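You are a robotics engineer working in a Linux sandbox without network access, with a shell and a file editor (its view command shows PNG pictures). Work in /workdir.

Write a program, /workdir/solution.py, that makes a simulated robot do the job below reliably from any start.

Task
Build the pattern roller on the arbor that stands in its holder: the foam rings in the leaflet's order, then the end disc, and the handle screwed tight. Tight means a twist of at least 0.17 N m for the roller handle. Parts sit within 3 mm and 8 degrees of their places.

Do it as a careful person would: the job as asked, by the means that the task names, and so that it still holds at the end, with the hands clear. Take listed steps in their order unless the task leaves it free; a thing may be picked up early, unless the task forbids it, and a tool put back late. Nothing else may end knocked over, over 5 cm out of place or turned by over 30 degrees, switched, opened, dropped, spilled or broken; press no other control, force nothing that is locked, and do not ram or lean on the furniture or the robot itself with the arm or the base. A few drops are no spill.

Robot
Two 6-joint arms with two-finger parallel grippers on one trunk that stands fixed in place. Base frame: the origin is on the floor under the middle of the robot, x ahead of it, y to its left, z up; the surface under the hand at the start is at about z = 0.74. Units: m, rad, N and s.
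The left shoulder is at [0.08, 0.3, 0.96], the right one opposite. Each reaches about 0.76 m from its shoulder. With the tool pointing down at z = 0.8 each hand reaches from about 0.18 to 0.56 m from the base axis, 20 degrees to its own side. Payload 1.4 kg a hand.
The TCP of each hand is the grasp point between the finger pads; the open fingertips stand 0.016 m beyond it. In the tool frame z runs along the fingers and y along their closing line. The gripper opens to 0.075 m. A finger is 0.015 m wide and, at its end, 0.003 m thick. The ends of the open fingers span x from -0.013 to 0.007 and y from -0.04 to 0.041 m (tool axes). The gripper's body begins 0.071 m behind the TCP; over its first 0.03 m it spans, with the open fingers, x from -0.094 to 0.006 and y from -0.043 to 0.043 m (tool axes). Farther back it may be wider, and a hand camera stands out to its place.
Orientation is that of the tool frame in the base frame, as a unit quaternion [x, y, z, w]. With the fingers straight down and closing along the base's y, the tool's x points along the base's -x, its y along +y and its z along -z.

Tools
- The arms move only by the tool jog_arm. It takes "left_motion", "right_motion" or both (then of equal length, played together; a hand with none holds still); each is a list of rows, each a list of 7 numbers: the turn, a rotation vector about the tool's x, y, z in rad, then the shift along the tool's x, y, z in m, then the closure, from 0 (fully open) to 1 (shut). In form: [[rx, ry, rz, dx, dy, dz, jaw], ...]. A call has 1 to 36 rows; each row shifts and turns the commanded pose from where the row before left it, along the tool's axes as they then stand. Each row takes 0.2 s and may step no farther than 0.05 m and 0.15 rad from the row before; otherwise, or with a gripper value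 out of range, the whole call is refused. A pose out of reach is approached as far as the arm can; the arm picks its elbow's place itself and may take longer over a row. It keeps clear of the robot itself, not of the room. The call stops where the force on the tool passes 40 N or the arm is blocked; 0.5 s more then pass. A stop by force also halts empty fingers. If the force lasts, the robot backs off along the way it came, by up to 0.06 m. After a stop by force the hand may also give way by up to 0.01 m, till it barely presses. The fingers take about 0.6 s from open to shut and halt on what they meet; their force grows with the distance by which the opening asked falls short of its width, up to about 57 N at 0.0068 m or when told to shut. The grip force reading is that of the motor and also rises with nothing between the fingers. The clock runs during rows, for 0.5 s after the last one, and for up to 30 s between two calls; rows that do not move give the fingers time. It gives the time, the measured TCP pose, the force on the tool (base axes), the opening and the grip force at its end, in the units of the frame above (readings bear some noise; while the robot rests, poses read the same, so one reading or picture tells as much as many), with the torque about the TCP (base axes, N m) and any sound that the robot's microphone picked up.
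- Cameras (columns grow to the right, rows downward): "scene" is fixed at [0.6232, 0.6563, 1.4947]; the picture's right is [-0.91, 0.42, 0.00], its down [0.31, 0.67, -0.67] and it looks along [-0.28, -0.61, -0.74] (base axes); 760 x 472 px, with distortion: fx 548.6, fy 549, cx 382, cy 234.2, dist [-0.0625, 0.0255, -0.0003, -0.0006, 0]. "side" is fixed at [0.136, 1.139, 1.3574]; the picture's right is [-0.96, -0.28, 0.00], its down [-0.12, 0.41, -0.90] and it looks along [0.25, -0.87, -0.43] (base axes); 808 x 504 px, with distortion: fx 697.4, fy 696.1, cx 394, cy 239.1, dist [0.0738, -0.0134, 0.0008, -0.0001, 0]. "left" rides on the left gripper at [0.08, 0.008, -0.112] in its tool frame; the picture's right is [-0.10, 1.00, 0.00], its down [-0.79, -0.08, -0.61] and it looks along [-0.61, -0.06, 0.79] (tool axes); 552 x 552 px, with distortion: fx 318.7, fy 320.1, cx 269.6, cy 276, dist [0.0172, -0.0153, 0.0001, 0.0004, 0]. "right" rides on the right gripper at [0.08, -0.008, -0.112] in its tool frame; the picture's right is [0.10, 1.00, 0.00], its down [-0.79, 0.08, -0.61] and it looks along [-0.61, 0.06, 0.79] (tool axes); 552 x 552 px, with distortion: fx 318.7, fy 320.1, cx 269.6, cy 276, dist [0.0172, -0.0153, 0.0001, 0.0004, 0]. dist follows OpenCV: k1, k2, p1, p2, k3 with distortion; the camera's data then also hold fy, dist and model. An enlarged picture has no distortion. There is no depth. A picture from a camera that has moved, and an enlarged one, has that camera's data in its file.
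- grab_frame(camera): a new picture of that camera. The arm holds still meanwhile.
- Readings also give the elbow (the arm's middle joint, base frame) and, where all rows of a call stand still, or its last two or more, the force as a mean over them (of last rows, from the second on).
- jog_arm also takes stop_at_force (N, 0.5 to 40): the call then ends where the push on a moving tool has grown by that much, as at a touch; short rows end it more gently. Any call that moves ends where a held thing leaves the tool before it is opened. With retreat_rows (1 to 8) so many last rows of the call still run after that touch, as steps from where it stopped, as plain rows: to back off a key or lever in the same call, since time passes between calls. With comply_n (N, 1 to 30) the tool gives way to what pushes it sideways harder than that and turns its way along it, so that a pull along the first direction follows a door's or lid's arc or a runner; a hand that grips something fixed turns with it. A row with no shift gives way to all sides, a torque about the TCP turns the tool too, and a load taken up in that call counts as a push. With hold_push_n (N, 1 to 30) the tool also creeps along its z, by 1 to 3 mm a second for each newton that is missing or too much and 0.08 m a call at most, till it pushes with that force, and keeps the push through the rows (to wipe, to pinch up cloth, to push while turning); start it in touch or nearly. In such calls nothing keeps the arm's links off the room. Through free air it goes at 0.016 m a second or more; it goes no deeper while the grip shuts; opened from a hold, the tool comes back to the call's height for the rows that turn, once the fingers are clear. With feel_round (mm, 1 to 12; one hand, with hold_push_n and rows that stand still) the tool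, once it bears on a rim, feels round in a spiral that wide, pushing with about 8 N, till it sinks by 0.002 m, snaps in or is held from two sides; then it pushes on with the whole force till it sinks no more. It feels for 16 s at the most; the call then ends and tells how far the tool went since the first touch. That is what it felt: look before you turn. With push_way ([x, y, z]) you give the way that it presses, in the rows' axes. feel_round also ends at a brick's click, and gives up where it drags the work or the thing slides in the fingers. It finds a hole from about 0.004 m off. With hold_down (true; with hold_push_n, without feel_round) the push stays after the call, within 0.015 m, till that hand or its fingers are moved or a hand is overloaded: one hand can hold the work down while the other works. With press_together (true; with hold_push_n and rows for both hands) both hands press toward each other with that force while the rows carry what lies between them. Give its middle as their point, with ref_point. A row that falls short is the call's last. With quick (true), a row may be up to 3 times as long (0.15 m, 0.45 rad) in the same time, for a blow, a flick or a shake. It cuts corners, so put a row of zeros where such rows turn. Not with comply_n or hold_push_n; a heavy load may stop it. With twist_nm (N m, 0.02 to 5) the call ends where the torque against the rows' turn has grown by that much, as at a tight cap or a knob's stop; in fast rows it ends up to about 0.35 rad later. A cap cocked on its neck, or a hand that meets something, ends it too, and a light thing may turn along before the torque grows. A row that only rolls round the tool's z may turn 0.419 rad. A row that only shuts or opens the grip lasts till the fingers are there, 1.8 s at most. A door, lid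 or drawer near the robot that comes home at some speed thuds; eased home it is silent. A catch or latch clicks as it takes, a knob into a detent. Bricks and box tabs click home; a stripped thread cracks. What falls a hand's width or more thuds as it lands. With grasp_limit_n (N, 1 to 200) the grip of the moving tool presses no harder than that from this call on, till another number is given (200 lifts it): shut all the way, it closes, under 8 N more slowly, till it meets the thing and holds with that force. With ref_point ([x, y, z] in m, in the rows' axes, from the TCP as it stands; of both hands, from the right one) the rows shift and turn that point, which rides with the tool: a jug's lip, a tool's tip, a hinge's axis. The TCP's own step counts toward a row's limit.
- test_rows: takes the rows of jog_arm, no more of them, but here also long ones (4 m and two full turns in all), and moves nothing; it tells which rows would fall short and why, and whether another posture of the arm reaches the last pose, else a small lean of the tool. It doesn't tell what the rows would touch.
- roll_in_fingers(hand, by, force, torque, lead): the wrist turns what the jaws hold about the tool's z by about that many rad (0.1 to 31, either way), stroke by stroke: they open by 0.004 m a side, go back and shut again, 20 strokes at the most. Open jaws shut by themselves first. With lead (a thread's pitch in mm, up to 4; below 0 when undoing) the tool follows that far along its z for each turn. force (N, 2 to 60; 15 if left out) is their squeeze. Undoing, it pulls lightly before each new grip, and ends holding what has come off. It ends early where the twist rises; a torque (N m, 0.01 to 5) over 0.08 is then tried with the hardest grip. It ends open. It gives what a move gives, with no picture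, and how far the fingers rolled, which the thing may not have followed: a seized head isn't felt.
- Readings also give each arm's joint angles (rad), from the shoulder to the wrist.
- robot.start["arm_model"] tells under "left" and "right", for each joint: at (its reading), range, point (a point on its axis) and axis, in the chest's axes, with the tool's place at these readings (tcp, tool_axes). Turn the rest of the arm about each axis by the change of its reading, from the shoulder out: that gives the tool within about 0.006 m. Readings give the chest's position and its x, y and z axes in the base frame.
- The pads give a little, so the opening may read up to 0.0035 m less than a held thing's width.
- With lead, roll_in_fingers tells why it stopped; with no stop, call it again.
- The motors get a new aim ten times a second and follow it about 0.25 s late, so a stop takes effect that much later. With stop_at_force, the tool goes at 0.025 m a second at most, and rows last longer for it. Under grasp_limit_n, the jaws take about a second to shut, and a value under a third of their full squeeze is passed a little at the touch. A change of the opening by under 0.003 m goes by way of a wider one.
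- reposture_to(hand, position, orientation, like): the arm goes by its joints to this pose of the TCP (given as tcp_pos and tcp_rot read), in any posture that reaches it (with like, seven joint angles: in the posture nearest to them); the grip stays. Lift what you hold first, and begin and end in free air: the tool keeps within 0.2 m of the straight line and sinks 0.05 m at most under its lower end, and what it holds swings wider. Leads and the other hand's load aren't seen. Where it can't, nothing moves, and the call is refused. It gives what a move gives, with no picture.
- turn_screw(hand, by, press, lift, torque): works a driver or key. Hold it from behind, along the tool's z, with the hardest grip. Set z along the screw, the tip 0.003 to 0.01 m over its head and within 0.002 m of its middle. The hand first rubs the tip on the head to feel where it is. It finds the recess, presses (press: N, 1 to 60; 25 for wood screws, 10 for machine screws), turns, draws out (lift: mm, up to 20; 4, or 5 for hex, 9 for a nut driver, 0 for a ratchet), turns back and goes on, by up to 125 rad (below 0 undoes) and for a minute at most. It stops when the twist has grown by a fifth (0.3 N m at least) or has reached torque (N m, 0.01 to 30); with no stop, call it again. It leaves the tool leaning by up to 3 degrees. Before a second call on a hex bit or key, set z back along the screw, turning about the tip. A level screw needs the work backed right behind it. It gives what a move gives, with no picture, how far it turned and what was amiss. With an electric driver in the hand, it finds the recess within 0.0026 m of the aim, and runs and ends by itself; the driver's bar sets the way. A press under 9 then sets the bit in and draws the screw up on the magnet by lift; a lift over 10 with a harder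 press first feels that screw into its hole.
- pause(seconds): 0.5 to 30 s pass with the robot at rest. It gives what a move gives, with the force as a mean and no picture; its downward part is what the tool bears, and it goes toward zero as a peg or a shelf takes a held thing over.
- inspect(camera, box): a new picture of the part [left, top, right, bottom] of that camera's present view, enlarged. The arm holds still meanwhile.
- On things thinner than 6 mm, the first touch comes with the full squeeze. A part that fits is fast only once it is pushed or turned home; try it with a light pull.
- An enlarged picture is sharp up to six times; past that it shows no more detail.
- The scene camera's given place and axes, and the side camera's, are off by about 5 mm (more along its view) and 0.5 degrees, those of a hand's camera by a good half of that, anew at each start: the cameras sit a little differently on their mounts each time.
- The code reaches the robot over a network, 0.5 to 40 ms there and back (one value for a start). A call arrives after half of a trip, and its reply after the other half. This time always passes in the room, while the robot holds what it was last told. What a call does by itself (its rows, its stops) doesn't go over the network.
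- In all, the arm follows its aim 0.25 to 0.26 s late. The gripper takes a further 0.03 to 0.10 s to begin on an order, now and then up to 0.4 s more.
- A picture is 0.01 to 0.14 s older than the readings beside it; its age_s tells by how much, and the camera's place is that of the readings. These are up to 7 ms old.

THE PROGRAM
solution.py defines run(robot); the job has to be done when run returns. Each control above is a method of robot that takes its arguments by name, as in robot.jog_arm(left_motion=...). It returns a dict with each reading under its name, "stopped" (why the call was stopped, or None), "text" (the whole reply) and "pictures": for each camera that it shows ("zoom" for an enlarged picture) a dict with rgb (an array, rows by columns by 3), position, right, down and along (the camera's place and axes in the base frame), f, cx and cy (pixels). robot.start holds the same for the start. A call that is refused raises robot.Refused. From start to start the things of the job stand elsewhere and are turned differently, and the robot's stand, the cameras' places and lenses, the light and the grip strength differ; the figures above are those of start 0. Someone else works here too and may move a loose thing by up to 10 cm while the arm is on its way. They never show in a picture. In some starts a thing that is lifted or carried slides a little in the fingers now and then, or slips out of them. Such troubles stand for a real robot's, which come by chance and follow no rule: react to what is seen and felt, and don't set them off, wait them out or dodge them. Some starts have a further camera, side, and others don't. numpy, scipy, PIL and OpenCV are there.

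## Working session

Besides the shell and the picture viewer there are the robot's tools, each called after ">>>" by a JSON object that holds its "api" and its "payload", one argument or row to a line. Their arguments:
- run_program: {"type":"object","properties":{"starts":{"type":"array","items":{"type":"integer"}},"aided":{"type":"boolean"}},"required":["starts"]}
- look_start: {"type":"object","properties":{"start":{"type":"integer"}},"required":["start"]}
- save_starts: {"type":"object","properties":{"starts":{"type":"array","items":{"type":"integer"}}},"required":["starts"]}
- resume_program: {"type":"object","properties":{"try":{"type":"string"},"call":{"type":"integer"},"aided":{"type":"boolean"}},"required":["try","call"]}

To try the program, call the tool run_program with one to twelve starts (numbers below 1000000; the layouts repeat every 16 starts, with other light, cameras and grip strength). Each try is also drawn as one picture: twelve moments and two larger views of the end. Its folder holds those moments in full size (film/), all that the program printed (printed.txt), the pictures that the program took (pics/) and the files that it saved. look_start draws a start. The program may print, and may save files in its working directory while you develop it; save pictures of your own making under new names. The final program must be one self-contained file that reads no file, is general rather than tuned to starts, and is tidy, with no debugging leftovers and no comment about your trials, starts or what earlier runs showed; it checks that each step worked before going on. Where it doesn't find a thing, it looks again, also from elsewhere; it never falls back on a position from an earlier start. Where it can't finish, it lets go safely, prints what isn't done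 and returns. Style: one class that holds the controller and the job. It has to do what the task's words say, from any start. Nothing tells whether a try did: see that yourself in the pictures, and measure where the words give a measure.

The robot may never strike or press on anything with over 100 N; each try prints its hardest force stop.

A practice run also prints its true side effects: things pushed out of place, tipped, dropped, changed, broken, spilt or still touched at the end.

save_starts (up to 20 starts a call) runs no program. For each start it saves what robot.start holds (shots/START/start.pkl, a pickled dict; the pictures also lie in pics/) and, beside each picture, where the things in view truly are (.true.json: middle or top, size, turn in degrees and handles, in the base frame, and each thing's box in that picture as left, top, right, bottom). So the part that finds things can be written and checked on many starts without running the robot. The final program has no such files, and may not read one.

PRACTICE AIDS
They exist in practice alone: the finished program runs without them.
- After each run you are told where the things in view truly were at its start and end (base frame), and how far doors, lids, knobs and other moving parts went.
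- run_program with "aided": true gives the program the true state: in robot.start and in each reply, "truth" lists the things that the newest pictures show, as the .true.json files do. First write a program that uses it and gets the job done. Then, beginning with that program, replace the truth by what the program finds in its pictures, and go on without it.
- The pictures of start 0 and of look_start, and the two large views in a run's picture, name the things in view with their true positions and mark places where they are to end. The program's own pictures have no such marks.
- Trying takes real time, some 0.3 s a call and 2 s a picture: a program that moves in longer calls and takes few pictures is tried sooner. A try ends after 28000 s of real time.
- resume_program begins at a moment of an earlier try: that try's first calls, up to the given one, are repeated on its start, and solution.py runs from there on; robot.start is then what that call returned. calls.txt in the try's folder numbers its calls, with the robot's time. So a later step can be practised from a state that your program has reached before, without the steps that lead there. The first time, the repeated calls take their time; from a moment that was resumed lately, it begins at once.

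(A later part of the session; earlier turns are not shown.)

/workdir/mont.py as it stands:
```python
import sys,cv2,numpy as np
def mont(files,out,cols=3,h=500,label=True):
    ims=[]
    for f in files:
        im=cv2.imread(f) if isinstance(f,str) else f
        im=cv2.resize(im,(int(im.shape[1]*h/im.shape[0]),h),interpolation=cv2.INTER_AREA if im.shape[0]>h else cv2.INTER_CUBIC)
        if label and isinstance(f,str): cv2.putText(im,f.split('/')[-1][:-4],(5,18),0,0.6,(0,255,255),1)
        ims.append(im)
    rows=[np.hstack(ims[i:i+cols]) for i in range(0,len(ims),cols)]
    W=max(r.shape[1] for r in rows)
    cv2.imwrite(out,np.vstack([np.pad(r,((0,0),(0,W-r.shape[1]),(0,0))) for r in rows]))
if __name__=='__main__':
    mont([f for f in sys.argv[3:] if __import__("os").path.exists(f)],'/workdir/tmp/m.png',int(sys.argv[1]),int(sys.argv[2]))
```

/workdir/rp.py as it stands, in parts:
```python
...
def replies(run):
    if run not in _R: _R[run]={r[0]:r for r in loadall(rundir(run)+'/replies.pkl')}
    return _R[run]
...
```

>>> {"api": "run_program", "payload": {
  "starts": [48,49,51,54],
  "aided": true
}}

```text
start 48: the program ran to its end; ended at 1451 s after 358 calls; force stops 1, the hardest at 45 N; side effects: roller handle is still touched; picture: runs/024_start48/film.png
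truly, at the start (base frame, m): dotted ring middle [0.431, 0.355, 0.748], turned 107.0 degrees; ribbed ring middle [0.311, -0.186, 0.748], turned -170.0 degrees; diamond pattern ring middle [0.407, 0.217, 0.748], turned -142.0 degrees; striped ring middle [0.604, -0.129, 0.748], turned 175.0 degrees; diamond pattern ring middle [0.356, 0.06, 0.748], turned -165.0 degrees; ribbed ring middle [0.332, 0.307, 0.748], turned 166.0 degrees; dotted ring middle [0.522, -0.01, 0.748], turned 173.0 degrees; end disc middle [0.371, -0.04, 0.745], turned -26.0 degrees; roller handle middle [0.484, 0.155, 0.77], turned 119.0 degrees; ball castor middle [0.4, -0.31, 0.759], turned 90.0 degrees; ball castor middle [0.4, -0.254, 0.759], turned 90.0 degrees; ball castor middle [0.4, -0.366, 0.759], turned 90.0 degrees; ball castor middle [0.46, -0.282, 0.759], turned 90.0 degrees; ball castor middle [0.46, -0.338, 0.759], turned 90.0 degrees; baren sole middle [0.45, -0.5, 0.784], turned -90.0 degrees; roller arbor middle [0.46, 0.1, 0.847], turned -90.0 degrees
truly, at the end (base frame, m): dotted ring middle [0.463, 0.1, 0.837], turned 90.0 degrees; ribbed ring middle [0.467, 0.1, 0.917], turned -89.0 degrees; diamond pattern ring middle [0.465, 0.099, 0.869], turned -180.0 degrees; striped ring middle [0.466, 0.1, 0.885], turned -90.0 degrees; diamond pattern ring middle [0.466, 0.099, 0.901], turned -90.0 degrees; ribbed ring middle [0.464, 0.1, 0.853], turned -180.0 degrees; dotted ring middle [0.468, 0.1, 0.933], turned -179.0 degrees; end disc middle [0.469, 0.099, 0.946], turned 4.0 degrees; roller handle middle [0.471, 0.099, 0.986], turned 129.0 degrees; roller arbor middle [0.465, 0.1, 0.865], turned -90.0 degrees; ball castor middle [0.4, -0.366, 0.759], turned 90.0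 degrees; baren sole middle [0.45, -0.5, 0.784], turned -90.0 degrees; ball castor middle [0.4, -0.31, 0.759], turned 90.0 degrees; ball castor middle [0.46, -0.338, 0.759], turned 90.0 degrees; roller leaflet middle [0.781, 0.033, 0.873], turned -95.0 degrees; ball castor middle [0.4, -0.254, 0.759], turned 90.0 degrees
Trouble: test drop
Trouble: test drop
Trouble: test drop
Trouble: test drop
Trouble: the arbor is not seen under the hand
Trouble: there is no room to set the handle down
Trouble: there is no room to set the handle down
Trouble: there is no room to set the handle down
Trouble: there is no room to set the handle down
Trouble: the left arm fell short: stopped in row 6 (left hand): the force on the tool passed its limit at 45 N (the readings are from after the stop); the commanded pose is now the measured one
Not done: putting on the handle, tightening the handle

start 49: the program ran to its end; ended at 720 s after 270 calls; force stops 0; side effects: roller arbor tipped; picture: runs/024_start49/film.png
truly, at the start (base frame, m): dotted ring middle [0.374, 0.075, 0.748], turned 83.0 degrees; ribbed ring middle [0.393, -0.055, 0.748], turned -120.0 degrees; diamond pattern ring middle [0.564, 0.139, 0.748], turned -59.0 degrees; striped ring middle [0.29, 0.297, 0.748], turned -145.0 degrees; diamond pattern ring middle [0.379, 0.271, 0.748], turned -161.0 degrees; ribbed ring middle [0.482, 0.288, 0.748], turned -5.0 degrees; dotted ring middle [0.358, 0.184, 0.748], turned 13.0 degrees; end disc middle [0.479, 0.406, 0.745], turned -172.0 degrees; roller handle middle [0.532, 0.223, 0.77], turned -50.0 degrees; ball castor middle [0.4, -0.316, 0.759], turned 90.0 degrees; ball castor middle [0.4, -0.26, 0.759], turned 90.0 degrees; ball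 castor middle [0.46, -0.288, 0.759], turned 90.0 degrees; ball castor middle [0.46, -0.232, 0.759], turned 90.0 degrees; ball castor middle [0.4, -0.204, 0.759], turned 90.0 degrees; baren sole middle [0.45, -0.45, 0.784], turned -90.0 degrees; roller arbor middle [0.46, 0.15, 0.847], turned -90.0 degrees
truly, at the end (base frame, m): dotted ring middle [0.539, 0.118, 0.781], turned 61.0 degrees; ribbed ring middle [0.554, 0.113, 0.776], turned -119.0 degrees; diamond pattern ring middle [0.381, 0.35, 0.748], turned -64.0 degrees; striped ring middle [0.596, 0.099, 0.765], turned -119.0 degrees; diamond pattern ring middle [0.577, 0.105, 0.769], turned 61.0 degrees; ribbed ring middle [0.482, 0.288, 0.748], turned -5.0 degrees; dotted ring middle [0.356, 0.184, 0.748], turned 13.0 degrees; end disc middle [0.479, 0.406, 0.745], turned -172.0 degrees; roller handle middle [0.532, 0.223, 0.77], turned -50.0 degrees; bed rest middle [0.455, 0.49, 0.763], turned 0.0 degrees; red clamp block middle [0.455, 0.549, 0.751], turned -90.0 degrees; white spacer block middle [0.455, 0.607, 0.762], turned -90.0 degrees; black saddle block middle [0.455, 0.665, 0.752], turned -90.0 degrees; hand wheel middle [0.553, 0.523, 0.774], turned -180.0 degrees; thumb nut middle [0.55, 0.603, 0.747], turned 90.0 degrees; thumb nut middle [0.55, 0.665, 0.747], turned 90.0 degrees
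Trouble: test drop
Trouble: test drop
Trouble: the arbor is not seen under the hand
Trouble: the arbor is not seen under the hand
Trouble: the arbor is not seen under the hand
Trouble: the arbor is not seen under the hand
Not done: putting on the diamond ring 1, putting on the dotted ring 1, putting on the ribbed ring 1, putting on the disc, putting on the handle, tightening the handle

start 51: the program ran to its end; ended at 2390 s after 502 calls; force stops 0; side effects: none; picture: runs/024_start51/film.png
truly, at the start (base frame, m): dotted ring middle [0.363, 0.109, 0.748], turned 106.0 degrees; ribbed ring middle [0.639, -0.015, 0.748], turned -41.0 degrees; diamond pattern ring middle [0.31, 0.396, 0.748], turned -7.0 degrees; striped ring middle [0.692, 0.084, 0.748], turned -58.0 degrees; diamond pattern ring middle [0.434, 0.08, 0.748], turned -6.0 degrees; ribbed ring middle [0.568, 0.223, 0.748], turned 162.0 degrees; dotted ring middle [0.485, 0.409, 0.748], turned 156.0 degrees; end disc middle [0.684, 0.268, 0.745], turned 103.0 degrees; roller handle middle [0.527, 0.016, 0.77], turned 137.0 degrees; ball castor middle [0.45, -0.316, 0.759], turned 90.0 degrees; ball castor middle [0.45, -0.26, 0.759], turned 90.0 degrees; ball castor middle [0.51, -0.288, 0.759], turned 90.0 degrees; ball castor middle [0.45, -0.204, 0.759], turned 90.0 degrees; ball castor middle [0.51, -0.232, 0.759], turned 90.0 degrees; baren sole middle [0.5, -0.45, 0.784], turned -90.0 degrees; roller arbor middle [0.51, 0.15, 0.847], turned -90.0 degrees
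truly, at the end (base frame, m): dotted ring middle [0.511, 0.149, 0.819], turned 90.0 degrees; ribbed ring middle [0.51, 0.15, 0.835], turned 1.0 degrees; diamond pattern ring middle [0.511, 0.15, 0.851], turned -90.0 degrees; striped ring middle [0.511, 0.149, 0.867], turned 0.0 degrees; diamond pattern ring middle [0.511, 0.15, 0.883], turned 0.0 degrees; ribbed ring middle [0.579, 0.13, 0.764], turned 81.0 degrees; dotted ring middle [0.485, 0.409, 0.748], turned 156.0 degrees; end disc middle [0.684, 0.268, 0.745], turned 103.0 degrees; roller handle middle [0.527, 0.016, 0.77], turned 137.0 degrees; baren sole middle [0.5, -0.45, 0.784], turned -90.0 degrees; bed rest middle [0.505, 0.49, 0.763], turned 0.0 degrees; ball castor middle [0.45, -0.316, 0.759], turned 90.0 degrees; red clamp block middle [0.505, 0.549, 0.751], turned -90.0 degrees; white spacer block middle [0.505, 0.607, 0.762], turned -90.0 degrees; ball castor middle [0.45, -0.26, 0.759], turned 90.0 degrees; ball castor middle [0.51, -0.288, 0.759], turned 90.0 degrees
Trouble: test drop
Trouble: the ribbed ring 1 was not found
Trouble: the ribbed ring 1 was not found
Trouble: test drop
Trouble: the ribbed ring 2 was not found
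Trouble: the ribbed ring 2 was not found
Trouble: the ribbed ring 2 was not found
Trouble: the ribbed ring 2 was not found
Trouble: the ribbed ring 2 was not found
Not done: putting on the dotted ring 2, putting on the ribbed ring 2, putting on the disc, putting on the handle, tightening the handle

start 54: the program ran to its end; ended at 1866 s after 347 calls; force stops 0; side effects: none; picture: runs/024_start54/film.png
truly, at the start (base frame, m): dotted ring middle [0.257, -0.229, 0.748], turned -62.0 degrees; ribbed ring middle [0.584, -0.266, 0.748], turned 152.0 degrees; diamond pattern ring middle [0.564, 0.02, 0.748], turned 30.0 degrees; striped ring middle [0.602, -0.062, 0.748], turned -137.0 degrees; diamond pattern ring middle [0.263, -0.316, 0.748], turned 137.0 degrees; ribbed ring middle [0.245, 0.07, 0.748], turned 153.0 degrees; dotted ring middle [0.425, -0.175, 0.748], turned 150.0 degrees; end disc middle [0.363, -0.283, 0.745], turned 115.0 degrees; roller handle middle [0.355, -0.039, 0.77], turned -103.0 degrees; bed rest middle [0.455, 0.29, 0.763], turned 0.0 degrees; red clamp block middle [0.455, 0.349, 0.751], turned -90.0 degrees; white spacer block middle [0.455, 0.407, 0.762], turned -90.0 degrees; ball castor middle [0.4, -0.404, 0.759], turned 90.0 degrees; roller arbor middle [0.46, -0.05, 0.847], turned -90.0 degrees; ball castor middle [0.4, -0.46, 0.759], turned 90.0 degrees; black saddle block middle [0.455, 0.465, 0.752], turned -90.0 degrees
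truly, at the end (base frame, m): dotted ring middle [0.46, -0.05, 0.915], turned 1.0 degrees; ribbed ring middle [0.461, -0.05, 0.835], turned 180.0 degrees; diamond pattern ring middle [0.46, -0.05, 0.851], turned 0.0 degrees; striped ring middle [0.46, -0.05, 0.867], turned -180.0 degrees; diamond pattern ring middle [0.46, -0.05, 0.883], turned -90.0 degrees; ribbed ring middle [0.46, -0.05, 0.899], turned 0.0 degrees; dotted ring middle [0.461, -0.05, 0.819], turned -180.0 degrees; end disc middle [0.464, -0.038, 0.942], turned 160.0 degrees; roller handle middle [0.317, -0.062, 0.752], turned -45.0 degrees; ball castor middle [0.4, -0.46, 0.759], turned 90.0 degrees; ball castor middle [0.4, -0.516, 0.759], turned 90.0 degrees; ball castor middle [0.4, -0.404, 0.759], turned 90.0 degrees; ball castor middle [0.46, -0.488, 0.759], turned 90.0 degrees; ball castor middle [0.46, -0.432, 0.759], turned 90.0 degrees; white spacer block middle [0.455, 0.407, 0.762], turned -90.0 degrees; black saddle block middle [0.455, 0.465, 0.752], turned -90.0 degrees
Trouble: test drop
Trouble: test drop
Trouble: test drop
Trouble: the disc is out of reach
Trouble: the disc is out of reach
Trouble: the disc is out of reach
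Trouble: the disc is not seen in the right hand
Not done: putting on the disc, putting on the handle, tightening the handle
```

```bash
cd /workdir; cp tmp/final_023.py solution.py; for s in 48 49; do echo "== $s"; ./ol 24 $s; done
```

```text
== 48
[0] DROPS [(1, 'lined'), (0, 'carry'), (7, 'over'), (8, 'carry')]
[0] >> hunt ['holder']
[17] >> hunt ['diamond ring 1', 'diamond ring 2', 'dotted ring 1', 'dotted ring 2', 'ribbed ring 1', 'ribbed ring 2', 'striped rin
[17] >> fetch dotted
[17] >> pick cost=0.02 dotted ring 2 left [-0.5, 0.44, 0.0] direct=True
[28] TEXT None ['heard: thud, thud']
[30] >> DROPPED dotted ring 2 carry
[30] NOW [([0.431, 0.355, 0.748], 107.0, 0), ([0.368, 0.102, 0.748], -137.0, 0)]
[30] >> free_hands
[33] >> check_arbor
[42] >> fetch dotted
[42] >> hunt ['dotted ring 2']
[44] >> pick cost=0.04 dotted ring 1 left [0.06, 0.52, 0.0] direct=True
[71] >> fetch ribbed
[71] >> pick cost=0.06 ribbed ring 2 left [-0.58, 0.44, 0.0] direct=True
[91] >> DROPPED ribbed ring 2 lined
[91] NOW [([0.311, -0.186, 0.748], -170.0, 0), ([0.46, 0.1, 0.835], -180.0, 0)]
[91] >> free_hands
[95] >> check_arbor
[97] >> fetch diamond
[97] >> pick cost=0.02 diamond ring 1 left [0.03, 0.44, 0.0] direct=True
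[120] >> fetch striped
[120] >> pick cost=0.82 striped ring 1 right [-0.66, 0.72, 0.0] direct=True
[149] >> fetch diamond
[149] >> pick cost=0.31 diamond ring 2 left [-1.99, 0.35, 0.0] direct=True
[161] SLID diamond ring 2 [ 1.7 -0.6 4.6] [-0.1 0.0 0.0]
[176] >> fetch ribbed
[176] >> pick cost=0.06 ribbed ring 1 left [-1.61, 0.44, 0.0] direct=True
[203] >> fetch dotted
[203] >> pick cost=0.09 dotted ring 2 left [0.05, 0.52, 0.0] direct=True
[227] >> fetch disc
[227] >> pick cost=0.0 disc left [-0.82, 0.44, 0.0] direct=True
[243] >> DROPPED disc over
[243] NOW [([0.46, 0.1, 0.928], 3.0, 0)]
[243] >> free_hands
[246] >> check_arbor
[248] >> fetch handle
[248] >> pick cost=1.73 handle left [-1.6, 0.72, 0.0] direct=True
[259] >> start_thread left
[261] TEXT None ['heard: thud']
[263] >> DROPPED handle carry
[263] NOW [([0.312, 0.089, 0.752], 139.0, 90)]
[263] >> free_hands
[266] >> check_arbor
[275] >> fetch handle
[275] >> hunt ['handle']
[277] >> find_bore
[279] >> hunt ['handle']
[281] >> find_bore
[283] >> hunt ['handle']
[285] >> find_bore
[287] >> hunt ['handle']
[289] >> find_bore
[291] >> hunt ['handle']
[293] >> find_bore
[295] >> hunt ['handle']
[297] >> find_bore
[299] >> hunt ['handle']
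[301] >> find_bore
[303] >> hunt ['handle']
[305] >> find_bore
[308] >> pick cost=0.65 handle left [0.85, 0.17, 0.0] direct=True
[318] >> start_thread left
[347] !! start_thread the arbor is not seen under the hand
[347] >> free_hands
[350] >> set_down left
[350] !! set_down there is no room to set the handle down
[350] >> free_hands
[352] >> set_down left
[352] !! set_down there is no room to set the handle down
[352] >> free_hands
[354] >> set_down left
[354] !! set_down there is no room to set the handle down
[354] >> free_hands
[356] >> set_down left
[356] !! set_down there is no room to set the handle down
[357] TEXT stopped in row 6 (left hand): the force on the tool passed its limit at 45 N (the readings are from after the stop); th
[358] !! park the left arm fell short: stopped in row 6 (left hand): the force on the tool passed its limit at 45 N (the readings 
== 49
[0] DROPS [(4, 'lined'), (2, 'carry'), (7, 'lined'), (8, 'carry')]
[0] >> hunt ['holder']
[17] >> hunt ['diamond ring 1', 'diamond ring 2', 'dotted ring 1', 'dotted ring 2', 'ribbed ring 1', 'ribbed ring 2', 'striped rin
[17] >> fetch dotted
[17] >> pick cost=0.0 dotted ring 2 left [-0.54, 0.44, 0.0] direct=True
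[41] >> fetch ribbed
[41] >> pick cost=0.0 ribbed ring 2 left [-0.91, 0.44, 0.0] direct=True
[67] >> fetch diamond
[67] >> pick cost=0.07 diamond ring 2 left [0.34, 0.44, 0.0] direct=True
[78] TEXT None ['heard: thud']
[80] >> DROPPED diamond ring 2 carry
[80] NOW [([0.564, 0.139, 0.748], -59.0, 0), ([0.346, 0.284, 0.748], 57.0, 0)]
[80] >> free_hands
[83] >> check_arbor
[92] >> fetch diamond
[92] >> hunt ['diamond ring 2']
[94] >> pick cost=0.1 diamond ring 2 left [-0.42, 0.44, 0.0] direct=True
[117] >> fetch striped
[117] >> pick cost=0.19 striped ring 1 left [-1.07, 0.44, 0.0] direct=True
[142] >> fetch diamond
[142] >> pick cost=0.32 diamond ring 1 left [-0.58, 0.35, 0.0] direct=True
[162] SLID diamond ring 1 [ 1.7 -0.7 4.8] [-1.0 -0.1 0.5]
[175] >> DROPPED diamond ring 1 lined
[175] NOW [([0.46, 0.148, 0.919], -88.0, 18), ([0.46, 0.149, 0.851], 90.0, 0)]
[175] >> free_hands
[179] >> check_arbor
[181] >> fetch diamond
[181] >> pick cost=0.22 diamond ring 1 left [-0.28, 0.44, 0.0] direct=True
[189] SLID diamond ring 1 [-0.2 0.3 -0.1] [ 0.3 2.0 -0.2]
[193] !! mount the arbor is not seen under the hand
[193] >> free_hands
[195] >> set_down left
[203] >> check_arbor
[203] >> fetch diamond
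[203] >> pick cost=0.0 diamond ring 1 left [0.14, 0.44, 0.0] direct=True
[215] !! mount the arbor is not seen under the hand
[215] >> free_hands
[217] >> set_down left
[225] >> check_arbor
[225] >> fetch diamond
[225] >> pick cost=0.0 diamond ring 1 left [0.14, 0.44, 0.0] direct=True
[237] !! mount the arbor is not seen under the hand
[237] >> free_hands
[239] >> set_down left
[247] >> check_arbor
[247] >> fetch diamond
[247] >> pick cost=0.0 diamond ring 1 left [0.06, 0.44, 0.0] direct=True
[259] !! mount the arbor is not seen under the hand
[259] >> free_hands
[261] >> set_down left
```

```bash
cd /workdir && for s in 51 54; do echo "== $s"; ./ol 24 $s; done
```

```text
== 51
[0] DROPS [(4, 'over'), (1, 'over'), (7, 'over'), (8, 'carry')]
[0] >> hunt ['holder']
[19] >> hunt ['diamond ring 1', 'diamond ring 2', 'dotted ring 1', 'dotted ring 2', 'ribbed ring 1', 'ribbed ring 2', 'striped rin
[19] >> fetch dotted
[19] >> pick cost=0.03 dotted ring 1 left [-0.22, 0.44, 0.0] direct=True
[42] >> fetch ribbed
[42] >> pick cost=0.32 ribbed ring 1 left [0.46, 0.35, 0.0] direct=True
[57] TEXT None ['heard: thud']
[59] >> DROPPED ribbed ring 1 over
[59] NOW [([0.639, -0.015, 0.748], -41.0, 0), ([0.579, 0.13, 0.764], 81.0, 90)]
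[59] >> free_hands
[62] >> check_arbor
[71] >> fetch ribbed
[71] >> hunt ['ribbed ring 1']
[112] >> free_hands
[114] >> check_arbor
[123] >> fetch ribbed
[123] >> hunt ['ribbed ring 1']
[164] >> free_hands
[166] >> check_arbor
[172] >> fetch ribbed
[172] >> pick cost=0.68 ribbed ring 1 left [-0.59, 0.72, 0.0] direct=True
[202] >> fetch diamond
[202] >> pick cost=0.09 diamond ring 2 left [0.98, 0.35, 0.0] direct=True
[234] >> fetch striped
[234] >> pick cost=3.44 striped ring 1 left [-0.94, 0.87, 0.0] direct=True
[266] >> fetch diamond
[266] >> pick cost=0.26 diamond ring 1 left [0.25, 0.52, 0.0] direct=True
[281] >> DROPPED diamond ring 1 over
[281] NOW [([0.511, 0.15, 0.851], -90.0, 0), ([0.511, 0.15, 0.883], 0.0, 0)]
[281] >> free_hands
[284] >> check_arbor
[286] >> fetch ribbed
[286] >> hunt ['ribbed ring 2']
[327] >> free_hands
[329] >> check_arbor
[329] >> fetch ribbed
[329] >> hunt ['ribbed ring 2']
[370] >> free_hands
[372] >> check_arbor
[372] >> fetch ribbed
[372] >> hunt ['ribbed ring 2']
[413] >> free_hands
[415] >> check_arbor
[415] >> fetch ribbed
[415] >> hunt ['ribbed ring 2']
[456] >> free_hands
[458] >> check_arbor
[458] >> fetch ribbed
[458] >> hunt ['ribbed ring 2']
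[499] >> free_hands
== 54
[0] DROPS [(6, 'over'), (4, 'lift'), (7, 'over'), (8, 'lined')]
[0] >> hunt ['holder']
[16] >> hunt ['diamond ring 1', 'diamond ring 2', 'dotted ring 1', 'dotted ring 2', 'ribbed ring 1', 'ribbed ring 2', 'striped rin
[21] >> fetch dotted
[21] >> pick cost=0.01 dotted ring 1 right [0.16, 0.44, 0.0] direct=True
[44] >> fetch ribbed
[44] >> pick cost=0.0 ribbed ring 1 right [0.07, 0.44, 0.0] direct=True
[68] >> fetch diamond
[68] >> pick cost=0.21 diamond ring 1 left [0.11, 0.59, 0.0] direct=True
[79] SLID diamond ring 1 [-2.6 0.1 -4.0] [-1.2 0.0 1.0]
[94] >> fetch striped
[94] >> pick cost=0.15 striped ring 1 right [0.68, 0.52, 0.0] direct=True
[128] >> fetch diamond
[128] >> pick cost=0.72 diamond ring 2 right [-1.55, 0.44, 0.0] direct=True
[139] >> DROPPED diamond ring 2 lift
[139] NOW [([0.46, -0.05, 0.851], 0.0, 0), ([0.265, -0.316, 0.748], 152.0, 0)]
[139] >> free_hands
[142] >> check_arbor
[151] >> fetch diamond
[151] >> hunt ['diamond ring 2']
[156] >> pick cost=0.59 diamond ring 2 right [-1.55, 0.44, 0.0] direct=True
[179] >> fetch ribbed
[179] >> hunt ['ribbed ring 2']
[185] >> pick cost=0.86 ribbed ring 2 right [2.77, 0.66, 0.0] direct=True
[212] >> fetch dotted
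[212] >> pick cost=0.72 dotted ring 2 left [-2.26, 0.66, 0.0] direct=True
[230] >> DROPPED dotted ring 2 over
[230] NOW [([0.46, -0.05, 0.915], 1.0, 0), ([0.461, -0.05, 0.819], -180.0, 0)]
[230] >> free_hands
[233] >> check_arbor
[236] >> fetch disc
[236] >> pick cost=0.0 disc right [0.06, 0.44, 0.0] direct=True
[251] >> DROPPED disc over
[251] NOW [([0.464, -0.038, 0.942], 160.0, 90)]
[251] >> free_hands
[254] >> check_arbor
[263] >> fetch disc
[263] >> hunt ['disc']
[269] >> free_hands
[271] >> check_arbor
[280] >> fetch disc
[280] >> hunt ['disc']
[288] >> free_hands
[290] >> check_arbor
[299] >> fetch disc
[299] >> hunt ['disc']
[310] >> pick cost=11.77 disc right [1.57, 0.93, 0.01] direct=False
[312] >> free_hands
[314] >> check_arbor
[323] >> fetch disc
[323] >> hunt ['disc']
[328] >> pick cost=7.29 disc right [0.9, 0.87, 0.0] direct=False
[330] >> pick cost=8.03 disc left [-0.48, 0.82, 0.0] direct=False
[333] >> pick cost=7.0 disc right [0.47, 0.93, 0.0] direct=False
[342] !! pick the disc is not seen in the right hand
[342] >> free_hands
```

```bash
cd /workdir && ./lg 24 48 275 282 'travel|moved| True ' ; echo ...; ./lg 24 48 303 358 'travel|moved|ring.* True ' | cut -c1-140
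```

```text
[275] search left handle False 
[275] >> fetch handle
[275] >> hunt ['handle']
[275] >> park left
[276] >> park right
[277] >> find_bore
[277] >> park left
[277] >> vantage right 0.22 -0.13210152194689329 0.75
[279] obs right handle: False m0.81 c0.93 o44.4 s1.00
[279] obs right handle: False m0.81 c0.93 o44.4 s1.00
[279] search right handle False 
[279] >> hunt ['handle']
[279] >> park left
[279] >> park right
[281] >> find_bore
[281] >> park left
[281] >> vantage right 0.22 -0.13374767416432798 0.75
...
[303] obs right right fingers: True m0.94 c1.00 o0.6 s1.00
[303] obs right holder: True m0.73 c0.39 o0.3 s0.72
[303] obs right handle: False m0.81 c0.93 o45.0 s1.00
[303] obs right handle: False m0.81 c0.93 o45.0 s1.00
[303] search right handle False 
[303] >> hunt ['handle']
[303] >> park left
[303] >> park right
[305] obs scene holder: True m0.78 c0.99 o0.3 s0.68
[305] search scene handle True [336.1 113.3 752.7]
[305] >> find_bore
[305] >> park left
[305] >> vantage right 0.22 -0.13403892202269985 0.75
[307] obs right right fingers: True m0.95 c1.00 o0.5 s1.00
[307] obs right holder: True m0.72 c0.39 o0.2 s0.73
[307] obs right handle: False m0.80 c0.92 o47.1 s1.00
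[307] obs right handle: False m0.80 c0.92 o47.1 s1.00
[307] search right handle True [334.4 112.5 753.2]
[308] obs right handle: True m0.82 c0.39 o0.0 s1.00
[308] >> pick cost=0.65 name=handle hand=left grasp=[0.85, 0.17, 0.0] direct=True
[308] >> park right
[311] obs left left fingers: True m0.91 c1.00 o3.4 s1.00
[311] obs left holder: True m0.80 c0.12 o4.5 s0.35
[311] obs left handle: True m0.77 c0.98 o0.3 s1.00
[313] obs left handle: True m0.80 c0.40 o5.6 s1.00
[318] obs left handle: True m0.74 c0.12 o0.0 s0.89
[318] >> start_thread left
[318] >> bring left
[321] obs left handle: True m0.77 c0.43 o0.0 s0.90
[321] obs left disc: True m0.94 c0.70 o3.5 s0.29
[322] obs scene disc: True m0.91 c0.80 o4.2 s0.61
[322] obs scene handle: True m0.80 c0.80 o10.2 s0.78
[322] obs scene arbor: True m0.79 c1.00 o0.2 s0.11
[323] obs side disc: True m0.74 c0.95 o0.2 s0.60
[323] obs side handle: True m0.80 c0.78 o4.4 s0.91
[323] obs side arbor: True m0.74 c1.00 o0.3 s0.10
[323] seen rel [ 0.9 -1.5 -0.0] [ 0.3 1.0 227.8] F [-0.3, -1.8, -1.5] [0.1, 0.08, 0.07] w 0.0267 33.5
[323] >> line_up left 0.208 4.799655442984406 (0.025, 0.0006, 0.0025)
[333] obs left handle: True m0.84 c0.40 o0.2 s0.51
[333] obs left disc: True m0.79 c1.00 o10.5 s0.26
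[334] obs scene disc: True m0.91 c0.98 o4.4 s0.56
[334] obs scene handle: True m0.77 c0.76 o8.4 s0.78
[335] obs side disc: True m0.81 c0.88 o4.5 s0.49
[335] obs side handle: True m0.79 c0.41 o5.3 s0.90
[335] seen rel [-0.1 -0.1 0.0] [ -0.0 0.2 198.2] F [-0.2, -0.5, -0.7] [-0.13, 0.04, 0.04] w 0.0269 35.1
[345] obs left handle: True m0.55 c0.74 o0.0 s0.82
[345] obs left dotted ring 2: None m0.73 c0.00 o21.3 s0.26
[345] obs left disc: None m0.26 c0.00 o9.7 s0.47
[346] obs scene disc: True m0.42 c0.55 o18.8 s0.80
[346] obs scene handle: True m0.77 c0.83 o4.0 s0.78
[347] obs side disc: True m0.40 c0.41 o23.1 s0.85
[347] obs side handle: True m0.79 c0.59 o6.6 s0.91
[347] !! line_up the arbor is not seen under the hand
[347] !! start_thread the arbor is not seen under the hand
[347] >> free_hands
[349] obs left handle: True m0.48 c0.94 o0.0 s0.83
[350] >> set_down left
[350] !! set_down there is no room to set the handle down
[350] !! free_hands there is no room to set the handle down
[350] >> free_hands
[352] obs left handle: True m0.46 c0.94 o0.0 s0.89
[352] >> set_down left
[352] !! set_down there is no room to set the handle down
[352] !! free_hands there is no room to set the handle down
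[352] >> free_hands
[354] obs left handle: True m0.45 c0.94 o0.0 s0.89
[354] >> set_down left
[354] !! set_down there is no room to set the handle down
[354] !! free_hands there is no room to set the handle down
[354] >> free_hands
[356] obs left handle: True m0.46 c0.94 o0.0 s0.88
[356] >> set_down left
[356] !! set_down there is no room to set the handle down
[356] !! free_hands there is no room to set the handle down
[356] >> park left
[357] TEXT stopped in row 6 (left hand): the force on the tool passed its limit at 45 N (the readings are from after the stop); the commande
[357] >> anchor left
[358] !! park the left arm fell short: stopped in row 6 (left hand): the force on the tool passed its limit at 45 N (the readings are from a
[358] >> park right
[358] END
```

```bash
cd /workdir && cat pv.py; cat rp.py; ls runs/024_start48/pics | awk -F_ '$1>=275' | grep png | tr '\n' ' '
```

```text
# pv.py cols h run:start:call ...   (next picture at or after the call) or file names
import sys
from rp import *
from mont import mont
fs=[]
for a in sys.argv[3:]:
    if a.count(':')==2:
        r,s,c=map(int,a.split(':')); fs.append(nextpic((r,s),c))
    else: fs.append(a)
mont(fs,'tmp/m.png',int(sys.argv[1]),int(sys.argv[2]))
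"""offline helpers: load a snapshot, step through recorded calls"""
import pickle,sys,glob,os,json,numpy as np,cv2
from core import *
import draw
np.set_printoptions(precision=1, suppress=True, linewidth=220, floatmode='fixed')
def six(d): return f'{np.degrees(d[:3])} {d[3:]*1e3}'
def loadall(p):
    f=open(p,'rb'); out=[]
    while True:
        try: out.append(pickle.load(f))
        except (EOFError,pickle.UnpicklingError): return out
def rundir(n): return glob.glob(f'/workdir/runs/{int(n):03d}_*')[0] if not isinstance(n,tuple) else f'/workdir/runs/{n[0]:03d}_start{n[1]}'
def snapshot(path):
    s=RollerBuilder(Record(start=pickle.load(open('/workdir/shots/0/start.pkl','rb')))); d=pickle.load(open(path,'rb'))
    for h in HANDS: d['arms'][h]=Record(**{**vars(s.arms[h]),**vars(d['arms'][h])})
    s.__dict__.update(d)
    s.things={n:Record(moves=0,touched=False,kind=k,parent=p,pose=T,shape=finger_shape(round(s.arms[p].width,3)) if k=='fingers' else s.shapes[k]) for n,(k,p,T) in s.things.items()}
    return s
def snap(run,n): return snapshot(sorted(glob.glob(rundir(run)+f'/snap/{n:04d}_*'))[0])
_R={}
def replies(run):
    if run not in _R: _R[run]={r[0]:r for r in loadall(rundir(run)+'/replies.pkl')}
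    return _R[run]
def picfile(run,n):
    calls=[i for i,r in replies(run).items() if r[1] in('inspect','grab_frame')]
    files=sorted(glob.glob(rundir(run)+'/pics/*.png'),key=lambda f:int(os.path.basename(f).split('_')[0]))
    return files[len(files)-len(calls):][calls.index(n)]
def picture(run,n,cam=None):
    _,name,k,r=replies(run)[n]
    if n==0: return cam,r['pictures'][cam]
    key='zoom' if name=='inspect' else k['camera']
    f=picfile(run,n)
    return k['camera'],{**r['pictures'][key],'rgb':cv2.imread(f)[...,::-1]}
def advance(b,run,a,z):
    for n in range(a+1,z+1):
        _,name,k,r=replies(run)[n]
        if name not in('inspect','grab_frame'): b.read(r)
def view(b,run,n,cam=None): return b.develop(*picture(run,n,cam))
def nextpic(run,n):
    return picfile(run,min(i for i,r in replies(run).items() if i>=n and r[1] in('inspect','grab_frame')))
279_zoom.png 281_left.png 283_zoom.png 291_zoom.png 295_scene.png 300_zoom.png 301_left.png 304_zoom.png 305_left.png 307_zoom.png 308_left.png 311_zoom.png 313_right.png 316_zoom.png 318_right.png 321_zoom.png 323_right.png 326_zoom.png 328_right.png 331_zoom.png 333_right.png 336_zoom.png 338_right.png 341_zoom.png 343_right.png 346_zoom.png 348_right.png 349_zoom.png 353_left.png 355_zoom.png 360_zoom.png 363_left.png 364_zoom.png 365_zoom.png 375_zoom.png 376_zoom.png 377_zoom.png 388_zoom.png 389_zoom.png 390_zoom.png 392_left.png 395_left.png 397_left.png 399_left.png 
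```

```bash
cd /workdir && python3 pv.py 4 330 24:48:277 24:48:279 24:48:308 24:48:318 24:48:323 24:48:333 24:48:335 24:48:345 24:48:347 24:48:349 runs/024_start48/film/11_*.png; ./lg 24 48 323 350 'obs|moved'; python3 - <<'E'
from rp import *
R=replies((24,48))
for n in range(323,351):
    _,name,k,r=R[n]; T=r.get('truth',[])
    print(n,name,r.get('left_contact_force'),[(t['name'][-6:],t['centre'],t['tilt']) for t in T if t['name'] in('roller arbor','roller handle')])
E
```

```text
[323] seen rel [ 0.9 -1.5 -0.0] [ 0.3 1.0 227.8] F [-0.3, -1.8, -1.5] [0.1, 0.08, 0.07] w 0.0267 33.5
[323] >> line_up left 0.208 4.799655442984406 (0.025, 0.0006, 0.0025)
[324] travel left 2 err [ -3.1 -38.1 0.6 36.7 -16.2 4.3] [ 0.4 -1.2 9.1] mv 
[325] travel left 1 err [ 0.9 -20.0 -1.3 0.3 -10.7 -5.6] [ 0.0 -2.0 8.9] mv [ 0.0 20.7 0.0 0.0 11.3 10.6]
[326] travel left 1 err [ -2.9 -20.6 -5.2 6.9 -9.1 0.1] [ 1.4 -1.0 9.0] mv [ 0.0 24.2 0.0 -7.1 13.1 0.0]
[327] travel left 1 err [ -0.7 -22.8 -10.7 20.7 -6.0 -10.4] [ 1.7 -1.8 8.9] mv [ 7.4 29.2 0.0 -18.9 22.9 -8.7]
[328] travel left 1 err [ 1.0 -20.7 -11.9 16.4 -3.4 0.1] [ 1.6 -2.7 9.1] mv [ 6.5 26.5 0.0 -14.9 26.4 0.0]
[329] travel left 1 err [ -3.3 -20.7 -6.1 37.7 -8.9 -0.1] [ 1.6 -0.9 3.6] mv [ -7.1 20.4 26.8 -38.8 -23.2 0.0]
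[330] travel left 1 err [ 2.2 -4.7 -8.1 28.2 -10.1 9.1] [ 1.0 -4.1 -0.6] mv [ 6.3 21.5 0.0 -28.4 21.1 0.0]
[331] travel left 1 err [ 0.4 -0.1 0.3 1.3 -5.2 11.9] [ 0.0 -1.4 -0.2] mv [ 0.0 -2.5 0.0 0.0 24.2 0.0]
[332] travel left 1 err [ 1.2 0.1 0.1 3.1 -5.0 14.3] [-0.1 -1.9 -0.5] mv [ 0.0 0.0 0.0 -3.0 5.5 -14.3]
[335] seen rel [-0.1 -0.1 0.0] [ -0.0 0.2 198.2] F [-0.2, -0.5, -0.7] [-0.13, 0.04, 0.04] w 0.0269 35.1
[336] travel left 1 err [ 0.6 -0.6 3.5 26.0 -3.3 11.5] [-0.7 -0.5 -5.4] mv [ 9.4 -37.8 -22.0 40.8 40.0 -7.6]
[337] travel left 1 err [ 1.8 23.7 0.5 16.6 -0.7 21.6] [ -0.2 -1.7 -12.8] mv [ 0.0 7.6 0.0 -48.5 4.0 -21.7]
[338] travel left 1 err [ 0.1 -1.2 1.5 31.2 1.1 20.8] [-0.3 -0.3 -5.5] mv [ 0.0 -15.4 0.0 -36.5 3.9 -31.7]
[339] travel left 1 err [ 0.5 0.9 -0.5 12.0 1.0 2.1] [-0.1 -0.1 -2.3] mv [ -4.8 -12.9 0.0 0.0 -11.5 0.0]
[340] travel left 1 err [ 1.0 0.2 0.0 14.5 2.0 5.3] [-0.3 -0.2 -2.7] mv [ 0.0 0.0 0.0 -14.4 0.0 -5.1]
[341] travel left 1 err [ 2.0 18.5 0.4 4.9 0.2 11.3] [-0.2 -1.3 -8.6] mv [ 0.0 6.5 0.0 -28.9 0.0 -11.4]
[342] travel left 1 err [ 0.9 3.2 0.6 14.8 -11.9 1.9] [-0.0 -2.2 -3.8] mv [ -4.0 -29.4 0.0 20.5 -4.0 0.0]
[343] travel left 1 err [ 0.0 22.8 -0.4 0.8 -5.3 9.0] [ 0.5 -1.4 -9.3] mv [ 0.0 3.5 0.0 -31.2 12.4 -10.9]
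[344] travel left 1 err [-0.0 1.4 1.1 3.9 0.9 4.2] [-0.2 0.2 -1.6] mv [ 0.0 -22.6 0.0 0.0 5.8 -9.2]
[347] !! line_up the arbor is not seen under the hand
[347] !! start_thread the arbor is not seen under the hand
[347] >> free_hands
[350] travel left 1 err [ 1.2 2.3 0.9 13.1 0.4 10.9] [-0.3 -0.7 -3.6] mv [ -0.3 -39.4 -4.7 43.8 -0.3 0.1]
[350] >> set_down left
[350] !! set_down there is no room to set the handle down
[350] !! free_hands there is no room to set the handle down
[350] >> free_hands
323 inspect None [('handle', [0.46, 0.1, 0.997], 2), (' arbor', [0.46, 0.1, 0.847], 0)]
324 jog_arm [-1.0, 1.6, 8.2] [('handle', [0.461, 0.1, 0.978], 3), (' arbor', [0.461, 0.1, 0.847], 1)]
325 jog_arm [-0.9, 1.2, 4.6] [('handle', [0.461, 0.1, 0.978], 3), (' arbor', [0.461, 0.099, 0.847], 1)]
326 jog_arm [-0.4, -0.3, 4.3] [('handle', [0.462, 0.1, 0.978], 3), (' arbor', [0.462, 0.1, 0.847], 1)]
327 jog_arm [0.8, -0.7, 7.1] [('handle', [0.462, 0.099, 0.978], 4), (' arbor', [0.461, 0.099, 0.847], 1)]
328 jog_arm [0.8, -0.4, 6.2] [('handle', [0.462, 0.099, 0.978], 3), (' arbor', [0.461, 0.099, 0.847], 1)]
329 jog_arm [0.2, -0.4, 5.1] [('handle', [0.462, 0.101, 0.973], 4), (' arbor', [0.46, 0.101, 0.847], 1)]
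330 jog_arm [1.4, -2.4, 4.1] [('handle', [0.461, 0.096, 0.968], 1), (' arbor', [0.46, 0.099, 0.847], 1)]
331 jog_arm [0.2, -0.2, 0.8] [('handle', [0.46, 0.1, 0.968], 0), (' arbor', [0.46, 0.1, 0.847], 0)]
332 jog_arm [-0.2, -0.5, -0.7] [('handle', [0.46, 0.1, 0.968], 0), (' arbor', [0.46, 0.1, 0.847], 0)]
333 inspect None [('handle', [0.46, 0.1, 0.968], 0), (' arbor', [0.46, 0.1, 0.847], 0)]
334 inspect None [('handle', [0.46, 0.1, 0.968], 0), (' arbor', [0.46, 0.1, 0.847], 0)]
335 inspect None [('handle', [0.46, 0.099, 0.968], 0), (' arbor', [0.46, 0.1, 0.847], 0)]
336 jog_arm [-0.3, -2.0, -0.5] [('handle', [0.459, 0.099, 0.976], 1), (' arbor', [0.46, 0.099, 0.855], 0)]
337 jog_arm [0.7, -2.4, -3.2] [('handle', [0.459, 0.099, 0.969], 0), (' arbor', [0.46, 0.099, 0.848], 0)]
338 jog_arm [1.8, -0.9, 0.1] [('handle', [0.459, 0.1, 0.976], 0), (' arbor', [0.459, 0.1, 0.855], 0)]
339 jog_arm [1.3, -2.7, -0.8] [('handle', [0.459, 0.1, 0.979], 0), (' arbor', [0.46, 0.1, 0.859], 0)]
340 jog_arm [0.5, -0.5, -1.4] [('handle', [0.459, 0.1, 0.979], 0), (' arbor', [0.46, 0.1, 0.859], 0)]
341 jog_arm [1.5, -2.1, -4.0] [('handle', [0.46, 0.099, 0.973], 0), (' arbor', [0.46, 0.1, 0.852], 0)]
342 jog_arm [2.0, -2.8, -2.4] [('handle', [0.46, 0.098, 0.978], 1), (' arbor', [0.46, 0.099, 0.857], 1)]
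343 jog_arm [2.0, -3.2, -4.8] [('handle', [0.46, 0.098, 0.973], 1), (' arbor', [0.46, 0.099, 0.852], 0)]
344 jog_arm [1.5, -2.4, -2.4] [('handle', [0.459, 0.1, 0.98], 0), (' arbor', [0.46, 0.1, 0.859], 0)]
345 inspect None [('handle', [0.459, 0.1, 0.98], 0), (' arbor', [0.46, 0.1, 0.859], 0)]
346 inspect None [('handle', [0.459, 0.1, 0.98], 0), (' arbor', [0.46, 0.1, 0.859], 0)]
347 inspect None [('handle', [0.459, 0.1, 0.98], 0), (' arbor', [0.46, 0.1, 0.859], 0)]
348 jog_arm [1.2, -2.1, -2.7] [('handle', [0.459, 0.1, 0.98], 0), (' arbor', [0.46, 0.1, 0.859], 0)]
349 grab_frame None [('handle', [0.459, 0.1, 0.98], 0), (' arbor', [0.46, 0.1, 0.859], 0)]
350 jog_arm [1.5, -0.4, -0.9] [('handle', [0.459, 0.1, 0.986], 0), (' arbor', [0.46, 0.1, 0.865], 0)]
```

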